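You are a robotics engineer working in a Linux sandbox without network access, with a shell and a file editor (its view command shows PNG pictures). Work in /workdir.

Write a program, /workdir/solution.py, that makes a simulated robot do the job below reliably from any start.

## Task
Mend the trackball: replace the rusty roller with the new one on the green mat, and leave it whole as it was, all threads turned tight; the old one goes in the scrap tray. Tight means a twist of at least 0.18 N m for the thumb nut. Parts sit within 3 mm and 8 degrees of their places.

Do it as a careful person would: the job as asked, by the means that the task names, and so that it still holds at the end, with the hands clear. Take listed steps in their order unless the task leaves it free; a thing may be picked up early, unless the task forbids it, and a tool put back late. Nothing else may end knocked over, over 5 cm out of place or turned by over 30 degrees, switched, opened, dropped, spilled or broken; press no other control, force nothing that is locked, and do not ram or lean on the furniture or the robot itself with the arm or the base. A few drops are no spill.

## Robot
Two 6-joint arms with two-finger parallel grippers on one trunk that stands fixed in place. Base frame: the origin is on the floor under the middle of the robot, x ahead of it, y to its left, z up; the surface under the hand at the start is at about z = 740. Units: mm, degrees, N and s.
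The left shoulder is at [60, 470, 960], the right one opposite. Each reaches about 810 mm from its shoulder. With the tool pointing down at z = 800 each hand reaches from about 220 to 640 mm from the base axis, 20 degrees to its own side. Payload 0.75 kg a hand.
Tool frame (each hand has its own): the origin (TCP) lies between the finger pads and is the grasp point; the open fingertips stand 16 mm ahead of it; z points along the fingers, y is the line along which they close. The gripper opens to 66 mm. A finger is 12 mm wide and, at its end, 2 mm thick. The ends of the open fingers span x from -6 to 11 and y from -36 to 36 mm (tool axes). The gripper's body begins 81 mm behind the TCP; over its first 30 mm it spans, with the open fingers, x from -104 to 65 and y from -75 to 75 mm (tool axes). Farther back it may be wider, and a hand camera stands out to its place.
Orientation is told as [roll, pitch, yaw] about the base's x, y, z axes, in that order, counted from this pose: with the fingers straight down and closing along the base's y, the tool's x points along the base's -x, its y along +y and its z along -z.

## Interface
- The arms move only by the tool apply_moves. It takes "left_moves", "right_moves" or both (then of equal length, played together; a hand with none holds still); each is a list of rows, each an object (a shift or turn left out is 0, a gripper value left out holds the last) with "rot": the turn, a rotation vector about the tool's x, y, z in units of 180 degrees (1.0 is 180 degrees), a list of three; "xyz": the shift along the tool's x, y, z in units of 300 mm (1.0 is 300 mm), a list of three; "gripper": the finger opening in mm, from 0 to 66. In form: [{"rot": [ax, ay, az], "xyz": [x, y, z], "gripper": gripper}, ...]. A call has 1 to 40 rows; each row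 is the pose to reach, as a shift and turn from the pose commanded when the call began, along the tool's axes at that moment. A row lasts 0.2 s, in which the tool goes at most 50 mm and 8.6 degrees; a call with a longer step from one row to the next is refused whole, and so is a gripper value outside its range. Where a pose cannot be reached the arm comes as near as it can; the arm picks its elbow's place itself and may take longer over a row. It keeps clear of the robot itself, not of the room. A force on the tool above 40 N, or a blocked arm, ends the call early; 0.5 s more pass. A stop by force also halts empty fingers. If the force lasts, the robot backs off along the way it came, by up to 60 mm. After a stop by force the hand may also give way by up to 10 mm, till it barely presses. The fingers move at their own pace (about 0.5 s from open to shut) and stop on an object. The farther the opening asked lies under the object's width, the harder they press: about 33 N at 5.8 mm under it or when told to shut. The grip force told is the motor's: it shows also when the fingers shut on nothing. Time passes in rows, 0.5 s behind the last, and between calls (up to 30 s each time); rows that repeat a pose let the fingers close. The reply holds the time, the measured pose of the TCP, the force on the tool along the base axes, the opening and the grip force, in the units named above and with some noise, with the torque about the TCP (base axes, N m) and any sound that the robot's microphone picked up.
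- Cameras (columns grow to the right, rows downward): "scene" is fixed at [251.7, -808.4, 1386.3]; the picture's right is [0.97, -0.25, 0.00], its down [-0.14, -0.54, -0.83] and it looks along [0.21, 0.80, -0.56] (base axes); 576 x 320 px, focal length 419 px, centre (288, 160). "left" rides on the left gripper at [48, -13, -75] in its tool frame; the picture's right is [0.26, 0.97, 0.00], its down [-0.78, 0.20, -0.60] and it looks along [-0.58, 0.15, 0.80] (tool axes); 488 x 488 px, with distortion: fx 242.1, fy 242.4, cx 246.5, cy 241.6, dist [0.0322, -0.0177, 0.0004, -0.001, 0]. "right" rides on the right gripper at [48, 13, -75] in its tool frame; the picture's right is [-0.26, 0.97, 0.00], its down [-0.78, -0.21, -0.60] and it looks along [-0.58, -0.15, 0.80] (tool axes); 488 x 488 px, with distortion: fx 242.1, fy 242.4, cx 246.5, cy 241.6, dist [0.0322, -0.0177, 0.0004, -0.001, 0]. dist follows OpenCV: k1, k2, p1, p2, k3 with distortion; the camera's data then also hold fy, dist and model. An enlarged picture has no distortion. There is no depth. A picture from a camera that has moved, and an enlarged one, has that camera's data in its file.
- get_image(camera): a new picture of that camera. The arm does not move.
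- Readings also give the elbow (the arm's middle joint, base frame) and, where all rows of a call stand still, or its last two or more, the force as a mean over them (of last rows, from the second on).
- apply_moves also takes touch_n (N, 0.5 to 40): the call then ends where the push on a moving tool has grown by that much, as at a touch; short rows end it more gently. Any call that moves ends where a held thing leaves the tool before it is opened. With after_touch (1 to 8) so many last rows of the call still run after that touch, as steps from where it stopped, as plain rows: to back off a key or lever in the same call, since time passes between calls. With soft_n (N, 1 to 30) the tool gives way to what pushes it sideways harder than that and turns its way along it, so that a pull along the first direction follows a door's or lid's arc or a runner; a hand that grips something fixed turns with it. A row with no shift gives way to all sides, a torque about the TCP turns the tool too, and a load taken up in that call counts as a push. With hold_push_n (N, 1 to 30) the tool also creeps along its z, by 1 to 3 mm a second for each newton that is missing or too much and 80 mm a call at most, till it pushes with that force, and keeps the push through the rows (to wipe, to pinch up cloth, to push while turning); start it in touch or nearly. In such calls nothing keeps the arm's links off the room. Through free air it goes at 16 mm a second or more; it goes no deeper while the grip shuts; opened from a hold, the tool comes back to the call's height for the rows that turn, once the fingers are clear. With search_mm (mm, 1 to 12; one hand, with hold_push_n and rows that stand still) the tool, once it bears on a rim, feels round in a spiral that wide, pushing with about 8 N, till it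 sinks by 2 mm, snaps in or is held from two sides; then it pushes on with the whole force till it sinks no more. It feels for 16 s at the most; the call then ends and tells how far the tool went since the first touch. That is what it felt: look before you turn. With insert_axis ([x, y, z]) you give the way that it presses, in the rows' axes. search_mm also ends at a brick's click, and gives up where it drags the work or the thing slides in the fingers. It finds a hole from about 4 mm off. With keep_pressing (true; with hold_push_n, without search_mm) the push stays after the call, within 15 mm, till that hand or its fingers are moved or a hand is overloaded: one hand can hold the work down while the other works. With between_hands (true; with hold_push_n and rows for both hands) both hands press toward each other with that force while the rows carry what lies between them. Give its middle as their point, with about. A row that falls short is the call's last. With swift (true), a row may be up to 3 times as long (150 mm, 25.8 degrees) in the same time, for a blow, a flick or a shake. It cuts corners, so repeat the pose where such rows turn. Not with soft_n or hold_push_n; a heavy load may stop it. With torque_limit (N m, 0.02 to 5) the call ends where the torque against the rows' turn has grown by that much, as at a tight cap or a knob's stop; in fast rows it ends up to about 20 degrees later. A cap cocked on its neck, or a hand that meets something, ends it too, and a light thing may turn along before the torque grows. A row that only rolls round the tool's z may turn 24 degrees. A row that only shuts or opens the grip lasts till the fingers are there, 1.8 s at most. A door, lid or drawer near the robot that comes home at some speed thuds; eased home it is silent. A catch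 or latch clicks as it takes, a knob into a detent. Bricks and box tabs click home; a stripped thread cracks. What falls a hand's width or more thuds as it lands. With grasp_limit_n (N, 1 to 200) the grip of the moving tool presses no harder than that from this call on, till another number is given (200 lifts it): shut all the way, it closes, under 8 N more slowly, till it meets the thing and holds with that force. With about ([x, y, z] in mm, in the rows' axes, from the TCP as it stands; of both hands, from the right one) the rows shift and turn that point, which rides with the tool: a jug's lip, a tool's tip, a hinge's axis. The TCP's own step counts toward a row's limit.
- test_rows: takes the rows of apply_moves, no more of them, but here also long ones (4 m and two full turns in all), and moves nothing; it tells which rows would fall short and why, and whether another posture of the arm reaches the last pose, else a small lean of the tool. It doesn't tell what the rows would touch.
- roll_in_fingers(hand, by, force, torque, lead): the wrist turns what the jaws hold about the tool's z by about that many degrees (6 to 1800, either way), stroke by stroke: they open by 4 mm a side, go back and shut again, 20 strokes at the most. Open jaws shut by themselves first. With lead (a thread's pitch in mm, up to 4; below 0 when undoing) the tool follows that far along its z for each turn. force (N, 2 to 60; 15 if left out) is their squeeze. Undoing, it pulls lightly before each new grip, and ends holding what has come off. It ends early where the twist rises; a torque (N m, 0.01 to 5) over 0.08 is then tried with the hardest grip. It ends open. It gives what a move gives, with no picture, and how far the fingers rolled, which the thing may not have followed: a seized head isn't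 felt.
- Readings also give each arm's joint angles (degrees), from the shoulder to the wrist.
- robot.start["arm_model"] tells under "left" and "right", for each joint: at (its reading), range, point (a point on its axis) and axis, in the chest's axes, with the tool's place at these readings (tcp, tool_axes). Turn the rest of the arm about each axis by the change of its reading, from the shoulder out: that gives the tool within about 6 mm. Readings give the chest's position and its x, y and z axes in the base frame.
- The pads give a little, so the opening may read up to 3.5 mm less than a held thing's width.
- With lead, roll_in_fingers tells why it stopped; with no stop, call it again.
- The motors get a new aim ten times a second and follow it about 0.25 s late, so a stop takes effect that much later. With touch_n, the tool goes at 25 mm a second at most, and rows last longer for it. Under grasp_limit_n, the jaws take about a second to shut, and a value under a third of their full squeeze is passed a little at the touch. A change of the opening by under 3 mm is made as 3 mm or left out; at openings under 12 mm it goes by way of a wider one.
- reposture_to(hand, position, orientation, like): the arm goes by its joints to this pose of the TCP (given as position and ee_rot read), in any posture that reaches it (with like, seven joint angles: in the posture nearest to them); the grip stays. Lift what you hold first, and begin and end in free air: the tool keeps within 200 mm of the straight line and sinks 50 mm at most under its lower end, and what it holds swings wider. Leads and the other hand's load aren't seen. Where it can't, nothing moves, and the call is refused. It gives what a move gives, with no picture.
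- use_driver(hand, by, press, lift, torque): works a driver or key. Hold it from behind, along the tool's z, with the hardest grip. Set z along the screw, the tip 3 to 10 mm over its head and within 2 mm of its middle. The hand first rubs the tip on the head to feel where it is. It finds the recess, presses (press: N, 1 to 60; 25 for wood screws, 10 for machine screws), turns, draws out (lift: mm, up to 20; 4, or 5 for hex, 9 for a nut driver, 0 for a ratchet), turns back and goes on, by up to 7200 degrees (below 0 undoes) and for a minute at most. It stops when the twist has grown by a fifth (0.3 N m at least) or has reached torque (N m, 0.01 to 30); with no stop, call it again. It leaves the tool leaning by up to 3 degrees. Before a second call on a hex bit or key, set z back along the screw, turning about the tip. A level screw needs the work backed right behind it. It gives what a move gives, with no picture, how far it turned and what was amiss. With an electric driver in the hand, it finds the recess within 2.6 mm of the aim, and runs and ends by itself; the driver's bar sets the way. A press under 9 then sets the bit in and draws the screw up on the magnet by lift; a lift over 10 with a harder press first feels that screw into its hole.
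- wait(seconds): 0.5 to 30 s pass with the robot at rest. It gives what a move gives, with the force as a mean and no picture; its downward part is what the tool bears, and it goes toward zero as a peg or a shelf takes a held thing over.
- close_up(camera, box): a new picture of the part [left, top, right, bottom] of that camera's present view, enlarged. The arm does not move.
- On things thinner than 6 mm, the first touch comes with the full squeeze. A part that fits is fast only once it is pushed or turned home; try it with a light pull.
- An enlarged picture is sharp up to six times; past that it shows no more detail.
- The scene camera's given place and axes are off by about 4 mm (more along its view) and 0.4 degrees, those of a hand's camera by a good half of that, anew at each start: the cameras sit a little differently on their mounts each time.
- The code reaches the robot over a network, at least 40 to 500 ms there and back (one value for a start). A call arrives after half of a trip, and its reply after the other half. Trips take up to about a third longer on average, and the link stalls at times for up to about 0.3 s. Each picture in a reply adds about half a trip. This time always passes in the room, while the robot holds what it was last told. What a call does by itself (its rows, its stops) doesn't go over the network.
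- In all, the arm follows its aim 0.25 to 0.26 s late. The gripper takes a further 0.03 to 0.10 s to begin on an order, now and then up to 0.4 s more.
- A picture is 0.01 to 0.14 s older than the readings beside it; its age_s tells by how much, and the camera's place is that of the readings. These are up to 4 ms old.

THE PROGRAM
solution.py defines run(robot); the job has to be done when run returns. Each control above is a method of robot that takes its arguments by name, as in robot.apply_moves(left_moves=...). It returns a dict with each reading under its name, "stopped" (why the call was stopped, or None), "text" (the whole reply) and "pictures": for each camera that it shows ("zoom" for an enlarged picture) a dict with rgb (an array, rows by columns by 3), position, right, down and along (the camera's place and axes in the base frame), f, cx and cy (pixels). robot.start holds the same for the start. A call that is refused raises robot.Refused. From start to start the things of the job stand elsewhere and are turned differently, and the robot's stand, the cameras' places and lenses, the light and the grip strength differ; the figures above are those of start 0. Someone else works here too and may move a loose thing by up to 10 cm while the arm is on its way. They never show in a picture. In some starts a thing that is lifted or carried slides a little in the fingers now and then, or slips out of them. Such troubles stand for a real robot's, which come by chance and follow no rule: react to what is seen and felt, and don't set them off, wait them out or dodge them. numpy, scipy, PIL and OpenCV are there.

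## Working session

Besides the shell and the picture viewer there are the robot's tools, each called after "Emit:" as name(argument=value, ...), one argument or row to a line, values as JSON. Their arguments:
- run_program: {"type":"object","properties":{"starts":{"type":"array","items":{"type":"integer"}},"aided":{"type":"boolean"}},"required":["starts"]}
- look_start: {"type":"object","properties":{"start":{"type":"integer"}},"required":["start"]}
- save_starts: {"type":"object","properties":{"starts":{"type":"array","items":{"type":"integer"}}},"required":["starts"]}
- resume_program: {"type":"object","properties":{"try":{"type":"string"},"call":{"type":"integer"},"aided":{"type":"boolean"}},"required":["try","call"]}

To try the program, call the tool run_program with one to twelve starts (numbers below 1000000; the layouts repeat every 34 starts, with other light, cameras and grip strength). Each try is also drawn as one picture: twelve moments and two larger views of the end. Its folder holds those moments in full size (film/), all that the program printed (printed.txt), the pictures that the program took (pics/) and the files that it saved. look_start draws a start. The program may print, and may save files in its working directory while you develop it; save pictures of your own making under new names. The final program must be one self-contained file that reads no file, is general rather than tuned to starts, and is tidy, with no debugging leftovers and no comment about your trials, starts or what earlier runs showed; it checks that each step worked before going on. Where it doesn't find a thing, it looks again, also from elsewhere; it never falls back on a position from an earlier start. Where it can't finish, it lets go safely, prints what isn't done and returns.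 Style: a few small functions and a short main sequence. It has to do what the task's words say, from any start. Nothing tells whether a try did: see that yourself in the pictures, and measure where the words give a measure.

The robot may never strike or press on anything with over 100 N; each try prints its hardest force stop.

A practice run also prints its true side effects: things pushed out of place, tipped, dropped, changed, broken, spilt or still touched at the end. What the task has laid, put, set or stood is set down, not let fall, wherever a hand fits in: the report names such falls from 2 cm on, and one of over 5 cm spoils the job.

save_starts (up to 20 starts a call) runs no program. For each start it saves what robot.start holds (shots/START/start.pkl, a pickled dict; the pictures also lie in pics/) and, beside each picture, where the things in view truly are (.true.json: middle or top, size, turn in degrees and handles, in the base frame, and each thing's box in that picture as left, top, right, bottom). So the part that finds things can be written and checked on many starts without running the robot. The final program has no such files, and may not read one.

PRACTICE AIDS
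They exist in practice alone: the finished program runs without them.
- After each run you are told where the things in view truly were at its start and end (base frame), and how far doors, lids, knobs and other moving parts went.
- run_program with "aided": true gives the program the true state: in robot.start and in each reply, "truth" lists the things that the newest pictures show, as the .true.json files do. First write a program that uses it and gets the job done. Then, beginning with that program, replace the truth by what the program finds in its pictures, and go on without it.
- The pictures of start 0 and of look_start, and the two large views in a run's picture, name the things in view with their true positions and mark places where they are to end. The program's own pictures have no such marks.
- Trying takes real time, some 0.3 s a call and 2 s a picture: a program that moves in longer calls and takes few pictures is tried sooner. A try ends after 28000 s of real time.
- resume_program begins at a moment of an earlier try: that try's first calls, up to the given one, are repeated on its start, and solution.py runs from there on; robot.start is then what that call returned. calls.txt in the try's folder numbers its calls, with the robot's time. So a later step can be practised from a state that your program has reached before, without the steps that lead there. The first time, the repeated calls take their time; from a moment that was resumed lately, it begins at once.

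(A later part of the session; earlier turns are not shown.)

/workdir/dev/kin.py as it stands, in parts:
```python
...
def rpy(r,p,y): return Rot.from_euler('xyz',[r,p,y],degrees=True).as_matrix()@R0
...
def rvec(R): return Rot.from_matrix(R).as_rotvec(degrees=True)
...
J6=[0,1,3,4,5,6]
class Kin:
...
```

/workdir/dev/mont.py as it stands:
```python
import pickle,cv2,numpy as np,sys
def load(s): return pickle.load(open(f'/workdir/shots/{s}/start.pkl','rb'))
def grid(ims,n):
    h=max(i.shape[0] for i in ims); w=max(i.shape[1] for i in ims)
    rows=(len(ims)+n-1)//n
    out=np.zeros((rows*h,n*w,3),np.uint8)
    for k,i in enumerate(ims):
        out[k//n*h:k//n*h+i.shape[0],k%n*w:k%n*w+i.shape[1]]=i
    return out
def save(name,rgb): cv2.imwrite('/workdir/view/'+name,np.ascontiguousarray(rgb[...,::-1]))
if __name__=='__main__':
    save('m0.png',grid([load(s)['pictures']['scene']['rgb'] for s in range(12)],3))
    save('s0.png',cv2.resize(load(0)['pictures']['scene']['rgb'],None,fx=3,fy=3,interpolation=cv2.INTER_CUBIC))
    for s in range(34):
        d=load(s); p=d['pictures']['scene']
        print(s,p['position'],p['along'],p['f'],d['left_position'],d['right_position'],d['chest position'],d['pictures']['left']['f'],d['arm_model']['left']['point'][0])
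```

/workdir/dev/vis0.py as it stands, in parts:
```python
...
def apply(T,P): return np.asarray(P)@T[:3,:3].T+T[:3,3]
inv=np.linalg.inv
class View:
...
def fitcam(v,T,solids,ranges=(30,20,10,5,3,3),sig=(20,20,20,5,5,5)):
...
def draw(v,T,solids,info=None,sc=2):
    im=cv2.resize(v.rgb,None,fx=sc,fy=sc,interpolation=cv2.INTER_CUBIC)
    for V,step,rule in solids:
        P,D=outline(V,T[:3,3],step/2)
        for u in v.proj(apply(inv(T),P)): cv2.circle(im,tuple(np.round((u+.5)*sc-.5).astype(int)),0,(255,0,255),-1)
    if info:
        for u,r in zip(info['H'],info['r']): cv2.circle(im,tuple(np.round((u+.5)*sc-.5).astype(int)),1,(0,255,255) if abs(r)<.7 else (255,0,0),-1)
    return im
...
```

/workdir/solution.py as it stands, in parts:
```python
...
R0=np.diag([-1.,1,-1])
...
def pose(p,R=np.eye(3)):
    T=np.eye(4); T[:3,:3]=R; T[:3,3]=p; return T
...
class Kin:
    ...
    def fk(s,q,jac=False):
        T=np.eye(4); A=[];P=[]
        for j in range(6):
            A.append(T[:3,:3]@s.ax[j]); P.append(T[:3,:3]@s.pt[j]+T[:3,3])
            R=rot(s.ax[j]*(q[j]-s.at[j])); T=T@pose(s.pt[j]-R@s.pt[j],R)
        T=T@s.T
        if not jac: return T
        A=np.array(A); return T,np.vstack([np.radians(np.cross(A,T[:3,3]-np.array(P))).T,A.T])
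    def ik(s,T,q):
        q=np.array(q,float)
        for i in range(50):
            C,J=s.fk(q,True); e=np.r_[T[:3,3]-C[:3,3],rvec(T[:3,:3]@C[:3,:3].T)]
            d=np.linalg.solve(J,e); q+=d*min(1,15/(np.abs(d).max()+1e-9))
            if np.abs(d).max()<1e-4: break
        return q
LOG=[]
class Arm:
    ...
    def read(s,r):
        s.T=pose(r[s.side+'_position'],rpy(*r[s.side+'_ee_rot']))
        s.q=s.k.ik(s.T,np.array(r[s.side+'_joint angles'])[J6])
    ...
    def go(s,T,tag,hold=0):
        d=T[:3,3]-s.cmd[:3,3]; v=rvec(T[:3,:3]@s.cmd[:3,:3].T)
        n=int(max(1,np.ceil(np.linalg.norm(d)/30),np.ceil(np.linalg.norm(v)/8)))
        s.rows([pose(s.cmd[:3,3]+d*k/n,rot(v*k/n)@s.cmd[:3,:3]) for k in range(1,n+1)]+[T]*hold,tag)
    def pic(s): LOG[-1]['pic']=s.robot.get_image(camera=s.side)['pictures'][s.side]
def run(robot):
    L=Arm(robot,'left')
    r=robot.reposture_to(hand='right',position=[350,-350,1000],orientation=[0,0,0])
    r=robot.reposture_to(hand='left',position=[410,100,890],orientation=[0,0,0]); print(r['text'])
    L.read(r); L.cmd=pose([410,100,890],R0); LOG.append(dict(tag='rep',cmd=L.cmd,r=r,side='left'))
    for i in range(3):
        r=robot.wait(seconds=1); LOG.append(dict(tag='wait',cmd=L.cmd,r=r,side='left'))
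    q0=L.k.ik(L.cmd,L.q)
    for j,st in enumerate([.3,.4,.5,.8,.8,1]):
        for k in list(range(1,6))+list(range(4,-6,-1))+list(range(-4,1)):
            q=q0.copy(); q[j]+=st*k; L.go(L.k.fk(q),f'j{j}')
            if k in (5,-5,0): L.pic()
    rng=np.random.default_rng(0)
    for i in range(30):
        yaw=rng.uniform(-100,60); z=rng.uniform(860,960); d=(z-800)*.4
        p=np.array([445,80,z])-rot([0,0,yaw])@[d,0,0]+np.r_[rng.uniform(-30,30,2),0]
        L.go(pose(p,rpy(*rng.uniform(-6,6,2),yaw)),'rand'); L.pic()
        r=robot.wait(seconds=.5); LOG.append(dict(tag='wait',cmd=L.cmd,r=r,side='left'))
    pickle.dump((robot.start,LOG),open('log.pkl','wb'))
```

```bash
cd /workdir && python3 - <<'E'
s=open('solution.py').read()
s=s[:s.index('def run(robot)')]
open('dev/exp_base.py','w').write(s)
s+='''
def run(robot):
    L=Arm(robot,'left')
    r=robot.reposture_to(hand='right',position=[350,-150,900],orientation=[0,0,0])
    r=robot.reposture_to(hand='left',position=[380,250,900],orientation=[0,0,0])
    FP=[]
    for w in (66,44,22):
        r=robot.apply_moves(left_moves=[dict(gripper=w)]*3,right_moves=[dict(gripper=w)]*3)
        for s in('left','right'): FP.append((s,r[s+'_width'],robot.get_image(camera=s)['pictures'][s]))
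    r=robot.reposture_to(hand='left',position=[410,100,870],orientation=[0,0,0])
    L.read(r); L.cmd=pose([410,100,870],R0); LOG.append(dict(tag='rep',cmd=L.cmd,r=r,side='left'))
    q0=L.k.ik(L.cmd,L.q); q0[1]-=1
    for i in range(10): L.go(L.k.fk(q0),'still')
    for j,st in [(0,.08),(2,.1),(3,.1),(4,.2),(1,.2)]:
        for k in list(range(1,13))+list(range(11,-13,-1))+[0]:
            q=q0.copy(); q[j]+=st*k; L.go(L.k.fk(q),f'j{j}')
    for i in range(8):
        L.go(L.k.fk(q0+[1,-2,-2,0,3,0]),'away'); L.go(L.k.fk(q0),'back',hold=2)
    pickle.dump((robot.start,LOG,FP),open('log.pkl','wb'))
'''
open('solution.py','w').write(s)
E
```

```text
(no output)
```

Emit:
run_program(
  starts=[6,11,13],
)

```text
start 6: the program ran to its end; ended at 200 s after 223 calls; force stops 0; side effects: none; picture: runs/006_start6/film.png
truly, at the start (base frame, mm): roller middle [307.0, -58.0, 753.0], turned -103.0 degrees; yellow ball middle [445.0, 80.0, 786.0], turned -90.0 degrees; trackball cover middle [445.0, 80.0, 799.0], turned -90.0 degrees; thumb nut middle [397.0, 128.0, 804.0], turned -90.0 degrees; thumb nut middle [493.0, 32.0, 804.0], turned -90.0 degrees; scrap tray top [459.0, -102.0, 751.0], turned -80.0 degrees; scrap tray middle [459.0, -102.0, 758.0], turned -80.0 degrees; trackball case middle [445.0, 80.0, 777.0], turned -90.0 degrees; green mat middle [415.0, 80.0, 751.0], turned -90.0 degrees; yellow cloth middle [403.0, -347.0, 759.0], its own corners [[445.0, -449.0, 741.0], [429.0, -341.0, 741.0], [294.0, -259.0, 742.0], [481.0, -343.0, 742.0]], 25% lying open; gamepad leaflet middle [719.0, 190.0, 873.0], turned -90.0 degrees; pink arcade button middle [505.0, 460.0, 756.0], turned 90.0 degrees; trackball leaflet middle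 [719.0, -245.0, 873.0], turned -90.0 degrees; orange arcade button middle [505.0, 528.0, 756.0], turned 90.0 degrees
truly, at the end (base frame, mm): roller middle [307.0, -58.0, 753.0], turned -103.0 degrees; yellow ball middle [445.0, 80.0, 786.0], turned -90.0 degrees; trackball cover middle [445.0, 80.0, 799.0], turned -90.0 degrees; thumb nut middle [397.0, 128.0, 804.0], turned -90.0 degrees; trackball case middle [445.0, 80.0, 777.0], turned -90.0 degrees; green mat middle [415.0, 80.0, 751.0], turned -90.0 degrees; scrap tray middle [459.0, -102.0, 758.0], turned -80.0 degrees; yellow cloth middle [403.0, -347.0, 759.0], its own corners [[445.0, -449.0, 741.0], [429.0, -341.0, 741.0], [294.0, -259.0, 742.0], [481.0, -343.0, 742.0]], 25% lying open; gamepad leaflet middle [719.0, 190.0, 873.0], turned -90.0 degrees; trackball leaflet middle [719.0, -245.0, 873.0], turned -90.0 degrees; pink arcade button middle [505.0, 460.0, 756.0], turned 90.0 degrees; teal arcade button middle [577.0, 460.0, 756.0], turned 90.0 degrees

start 11: the program ran to its end; ended at 199 s after 223 calls; force stops 0; side effects: none; picture: runs/006_start11/film.png
truly, at the start (base frame, mm): roller middle [304.0, -31.0, 753.0], turned 32.0 degrees; yellow ball middle [445.0, -20.0, 786.0], turned -90.0 degrees; trackball cover middle [445.0, -20.0, 799.0], turned -90.0 degrees; thumb nut middle [397.0, 28.0, 804.0], turned -90.0 degrees; thumb nut middle [493.0, -68.0, 804.0], turned -90.0 degrees; scrap tray top [455.0, -181.0, 751.0], turned 139.0 degrees; trackball case middle [445.0, -20.0, 777.0], turned -90.0 degrees; green mat middle [415.0, -20.0, 751.0], turned -90.0 degrees; scrap tray middle [455.0, -181.0, 758.0], turned 139.0 degrees; pink arcade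 button middle [505.0, 360.0, 756.0], turned 90.0 degrees; yellow cloth middle [403.0, -447.0, 759.0], its own corners [[445.0, -549.0, 741.0], [428.0, -441.0, 741.0], [294.0, -359.0, 742.0], [481.0, -443.0, 742.0]], 25% lying open; gamepad leaflet middle [719.0, 90.0, 873.0], turned -90.0 degrees; teal arcade button middle [577.0, 360.0, 756.0], turned 90.0 degrees
truly, at the end (base frame, mm): roller middle [304.0, -31.0, 753.0], turned 32.0 degrees; yellow ball middle [445.0, -20.0, 786.0], turned -90.0 degrees; trackball cover middle [445.0, -20.0, 799.0], turned -90.0 degrees; thumb nut middle [397.0, 28.0, 804.0], turned -90.0 degrees; thumb nut middle [493.0, -68.0, 804.0], turned -90.0 degrees; scrap tray top [455.0, -181.0, 751.0], turned 139.0 degrees; trackball case middle [445.0, -20.0, 777.0], turned -90.0 degrees; scrap tray middle [455.0, -181.0, 758.0], turned 139.0 degrees; green mat middle [415.0, -20.0, 751.0], turned -90.0 degrees; pink arcade button middle [505.0, 360.0, 756.0], turned 90.0 degrees; gamepad leaflet middle [719.0, 90.0, 873.0], turned -90.0 degrees; yellow cloth middle [403.0, -447.0, 759.0], its own corners [[445.0, -549.0, 741.0], [428.0, -441.0, 741.0], [294.0, -359.0, 742.0], [481.0, -443.0, 742.0]], 25% lying open; teal arcade button middle [577.0, 360.0, 756.0], turned 90.0 degrees; yellow arcade button middle [649.0, 360.0, 756.0], turned 90.0 degrees; trackball leaflet middle [719.0, -345.0, 873.0], turned -90.0 degrees

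start 13: the program ran to its end; ended at 182 s after 223 calls; force stops 0; side effects: none; picture: runs/006_start13/film.png
truly, at the start (base frame, mm): roller middle [383.0, 273.0, 753.0], turned -2.0 degrees; yellow ball middle [495.0, 180.0, 786.0], turned -90.0 degrees; trackball cover middle [495.0, 180.0, 799.0], turned -90.0 degrees; thumb nut middle [447.0, 228.0, 804.0], turned -90.0 degrees; thumb nut middle [543.0, 132.0, 804.0], turned -90.0 degrees; scrap tray top [552.0, 5.0, 751.0], turned 70.0 degrees; scrap tray middle [552.0, 5.0, 758.0], turned 70.0 degrees; yellow cloth middle [453.0, -247.0, 759.0], its own corners [[495.0, -349.0, 741.0], [478.0, -241.0, 741.0], [344.0, -159.0, 742.0], [531.0, -243.0, 742.0]], 25% lying open; green mat middle [465.0, 180.0, 751.0], turned -90.0 degrees; trackball case middle [495.0, 180.0, 777.0], turned -90.0 degrees; pink arcade button middle [555.0, 560.0, 756.0], turned 90.0 degrees; teal arcade button middle [627.0, 560.0, 756.0], turned 90.0 degrees
truly, at the end (base frame, mm): roller middle [383.0, 273.0, 753.0], turned -2.0 degrees; yellow ball middle [495.0, 180.0, 786.0], turned -90.0 degrees; trackball cover middle [495.0, 180.0, 799.0], turned -90.0 degrees; thumb nut middle [447.0, 228.0, 804.0], turned -90.0 degrees; thumb nut middle [543.0, 132.0, 804.0], turned -90.0 degrees; scrap tray top [552.0, 5.0, 751.0], turned 70.0 degrees; green mat middle [465.0, 180.0, 751.0], turned -90.0 degrees; trackball case middle [495.0, 180.0, 777.0], turned -90.0 degrees; yellow cloth middle [453.0, -247.0, 759.0], its own corners [[495.0, -349.0, 741.0], [478.0, -241.0, 741.0], [344.0, -159.0, 742.0], [531.0, -243.0, 742.0]], 25% lying open; scrap tray middle [552.0, 5.0, 758.0], turned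 70.0 degrees; pocket spray middle [355.0, -457.0, 783.0], turned -90.0 degrees; dusting brush middle [355.0, -520.0, 777.0], turned -90.0 degrees; gamepad leaflet middle [769.0, 290.0, 873.0], turned -90.0 degrees; trackball leaflet middle [769.0, -145.0, 873.0], turned -90.0 degrees
```

```bash
cd /workdir/dev; cat > t11.py <<'E'
from kin import *
import glob
np.set_printoptions(precision=2,suppress=True,linewidth=250)
def getq(r):
    T=pose(r['left_position'],rpy(*r['left_ee_rot'])); q=np.array(r['left_joint angles'])[J6]
    C,J=k.fk(q,True); e=np.r_[T[:3,3]-C[:3,3],rvec(T[:3,:3]@C[:3,:3].T)]; w=1/np.array([.06]*3+[.03]*3)
    return q+np.linalg.lstsq(np.vstack([J*w[:,None],np.eye(6)/.03]),np.r_[e*w,np.zeros(6)])[0]
im=np.full((1200,1500,3),255,np.uint8)
cols=[(0,0,255),(0,160,0),(255,0,0),(0,160,255),(200,0,200),(0,0,0)]
for n,f in enumerate(sorted(glob.glob('/workdir/runs/*/log.pkl'))[-3:]):
    st,LOG,FP=pickle.load(open(f,'rb')); k=Kin(st['arm_model']['left'])
    Q=np.array([getq(e['r']) for e in LOG]); C=np.array([k.ik(e['cmd'],q) for e,q in zip(LOG,Q)]); q0=C[1]
    for y in range(-3,5): cv2.line(im,(0,n*400+230-y*50),(1500,n*400+230-y*50),(220,220,220))
    for j in range(5):
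        x=np.arange(len(Q))*7
        cv2.polylines(im,[np.c_[x,n*400+230-50*(C[:,j]-q0[j])].astype(np.int32)],False,tuple((c+510)//3 for c in cols[j]),1,cv2.LINE_AA)
        cv2.polylines(im,[np.c_[x,n*400+230-50*(Q[:,j]-q0[j])].astype(np.int32)],False,cols[j],1,cv2.LINE_AA)
    print(f); print((Q-q0)[-15::2].T)
cv2.imwrite('/workdir/view/a.png',im)
E
python3 t11.py
```

```text
/workdir/runs/006_start11/log.pkl
[[ 0.2   0.34  0.12  0.21  0.15  0.1   0.17  0.19]
 [ 0.32  0.34  0.31  0.3   0.33  0.53  0.55  0.57]
 [-0.02  0.33  0.29 -0.02 -0.12 -0.36  0.06 -0.11]
 [-0.08 -0.23  0.05 -0.04 -0.06 -0.04 -0.13 -0.16]
 [ 0.19 -0.18 -0.1   0.17  0.28  0.42 -0.04 -0.03]
 [ 0.05  0.29 -0.06  0.15  0.17  0.15  0.19 -0.04]]
/workdir/runs/006_start13/log.pkl
[[ 0.34  0.18  0.22  0.23  0.11  0.25  0.29  0.19]
 [ 0.17  0.33  0.43  0.42  0.43  0.44  0.42  0.44]
 [ 0.15 -0.1  -0.5   0.29 -0.08 -0.19  0.21  0.68]
 [-0.11 -0.19 -0.07 -0.01  0.03 -0.11 -0.16 -0.1 ]
 [ 0.03  0.41  0.59 -0.18 -0.02  0.1  -0.13 -0.33]
 [ 0.27  0.06 -0.04  0.   -0.11  0.18  0.16  0.  ]]
/workdir/runs/006_start6/log.pkl
[[ 0.18  0.23  0.35  0.17  0.04 -0.08  0.12  0.23]
 [ 0.43  0.55  0.65  0.63  0.59  0.56  0.5   0.49]
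 [ 0.32 -0.6  -0.86 -0.08 -0.62  0.37  0.11  0.38]
 [ 0.14 -0.02 -0.1  -0.14  0.06  0.04  0.12  0.01]
 [-0.    0.72  0.72  0.2   0.51  0.    0.02 -0.1 ]
 [ 0.15  0.15  0.08 -0.01 -0.05 -0.01 -0.02  0.15]]
```

View /workdir/view/a.png

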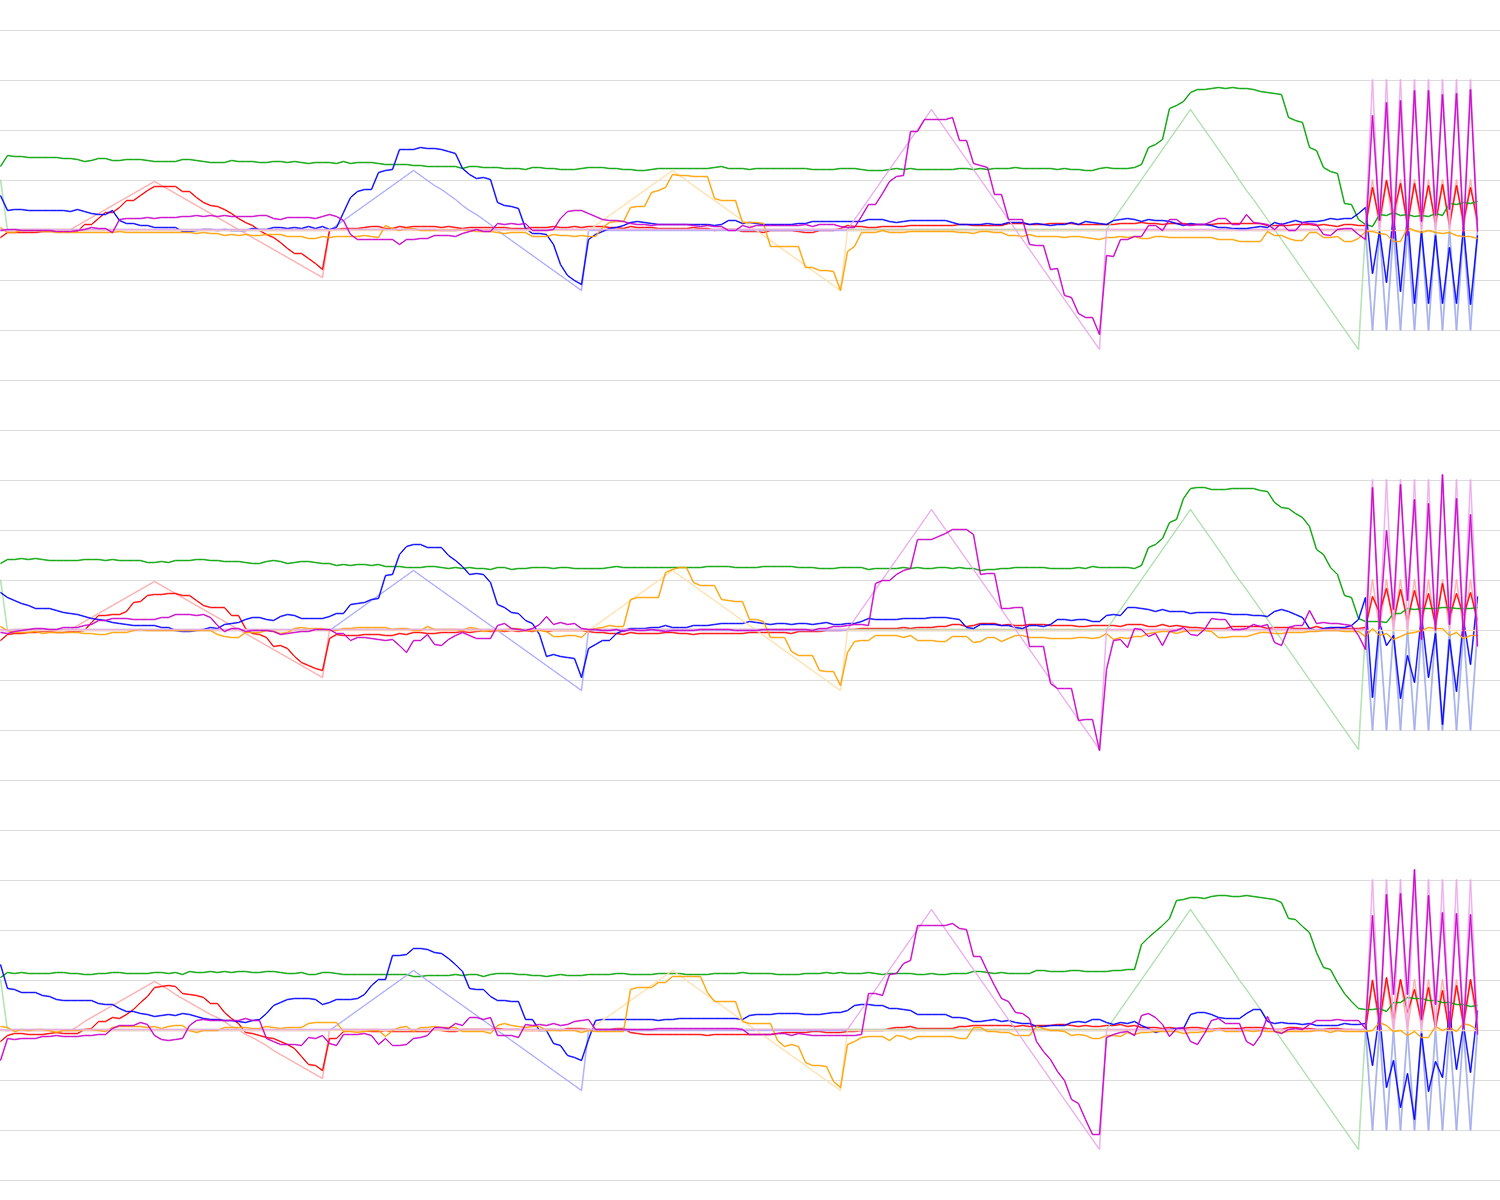

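```bash
cd /workdir/dev && cat > t12.py <<'E'
from ba import *
from mont import *
import glob
np.set_printoptions(precision=2,suppress=True,linewidth=200)
F=np.diag([-1.,1,-1,1])
fing=((1,1,1),lambda c:c.max(-1)<70,lambda c:c.max(-1)>80)
def model(g,w):
    V=np.array([(g['x0'],g['y'],g['z']),(g['x1'],g['y'],g['z']),(g['x1'],g['y']+g['t'],g['z']),(g['X0'],g['Y'],-20),(g['X1'],g['Y']+g['T'],-20)])+[0,w/2-33,0]
    return [(apply(F,V*[1,sg,1]),1,fing) for sg in (1,-1)]
g=dict(y=31.46,z=12.2,Y=34.44,x0=.34,x1=9.95,t=2,X0=-10.86,X1=16.58,T=12.1)
ims=[]
for f in sorted(glob.glob('/workdir/runs/006*/log.pkl')):
    st,LOG,FP=pickle.load(open(f,'rb'))
    for side in('left','right'):
        k=Kin(st['arm_model'][side]); M=inv(k.T)@View(st['pictures'][side]).T; M[:2,3]=[47.55,-12.56 if side=='left' else 12.56]
        for s,w,p in FP:
            if s!=side: continue
            v=View(p); T,i=fitcam(v,F@M,model(g,w),ranges=(16,10,6,3,2),sig=(3,3,3,.25,.25,.25))
            if w>60: T66=T
            print(side,w,i['x'],np.median(abs(i['r'])).round(2)); ims.append(draw(v,T66,model(g,w))[250:800,100:900])
save('a.png',cv2.resize(grid(ims[:6],3),None,fx=.8,fy=.8,interpolation=cv2.INTER_AREA))
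E
python3 t12.py
```

```text
left 66.0 [-2.9   0.4   0.57 -0.1   0.1   0.05] 0.06
left 44.0 [-1.72  0.74 -1.84 -0.14  0.16  0.08] 0.1
left 22.0 [ 0.94  1.6  -7.61 -0.11  0.19  0.05] 0.25
right 66.0 [ 2.47 -0.19 -0.27  0.03  0.1  -0.12] 0.07
right 44.0 [ 3.48 -0.53 -2.67  0.09  0.14 -0.14] 0.1
right 22.0 [ 4.79 -1.4  -5.69  0.05  0.18  0.05] 0.27
left 66.0 [ 4.99 -0.82 -3.42 -0.03  0.04 -0.05] 0.05
left 44.0 [ 5.85 -0.57 -5.8   0.04  0.06 -0.07] 0.13
left 22.0 [ 4.31  0.02  0.11 -0.02  0.08 -0.09] 0.19
right 66.0 [ 0.9  -1.34  1.17  0.03  0.08 -0.13] 0.06
right 44.0 [ 2.04 -1.7  -1.33  0.09  0.17 -0.14] 0.1
right 22.0 [ 4.48 -2.6  -7.22  0.09  0.22 -0.06] 0.21
left 65.9 [-0.9  -2.12  1.5  -0.09  0.03 -0.  ] 0.07
left 44.0 [ 0.22 -1.79 -0.88 -0.12  0.11  0.05] 0.11
left 21.9 [ 2.94 -0.52 -7.07 -0.18  0.16  0.01] 0.21
right 65.9 [ 0.29 -1.65 -0.64 -0.07  0.07  0.02] 0.06
right 44.0 [ 1.33 -1.95 -2.97 -0.    0.12 -0.02] 0.09
right 21.9 [ 3.87 -2.89 -8.73  0.05  0.17  0.02] 0.2
```

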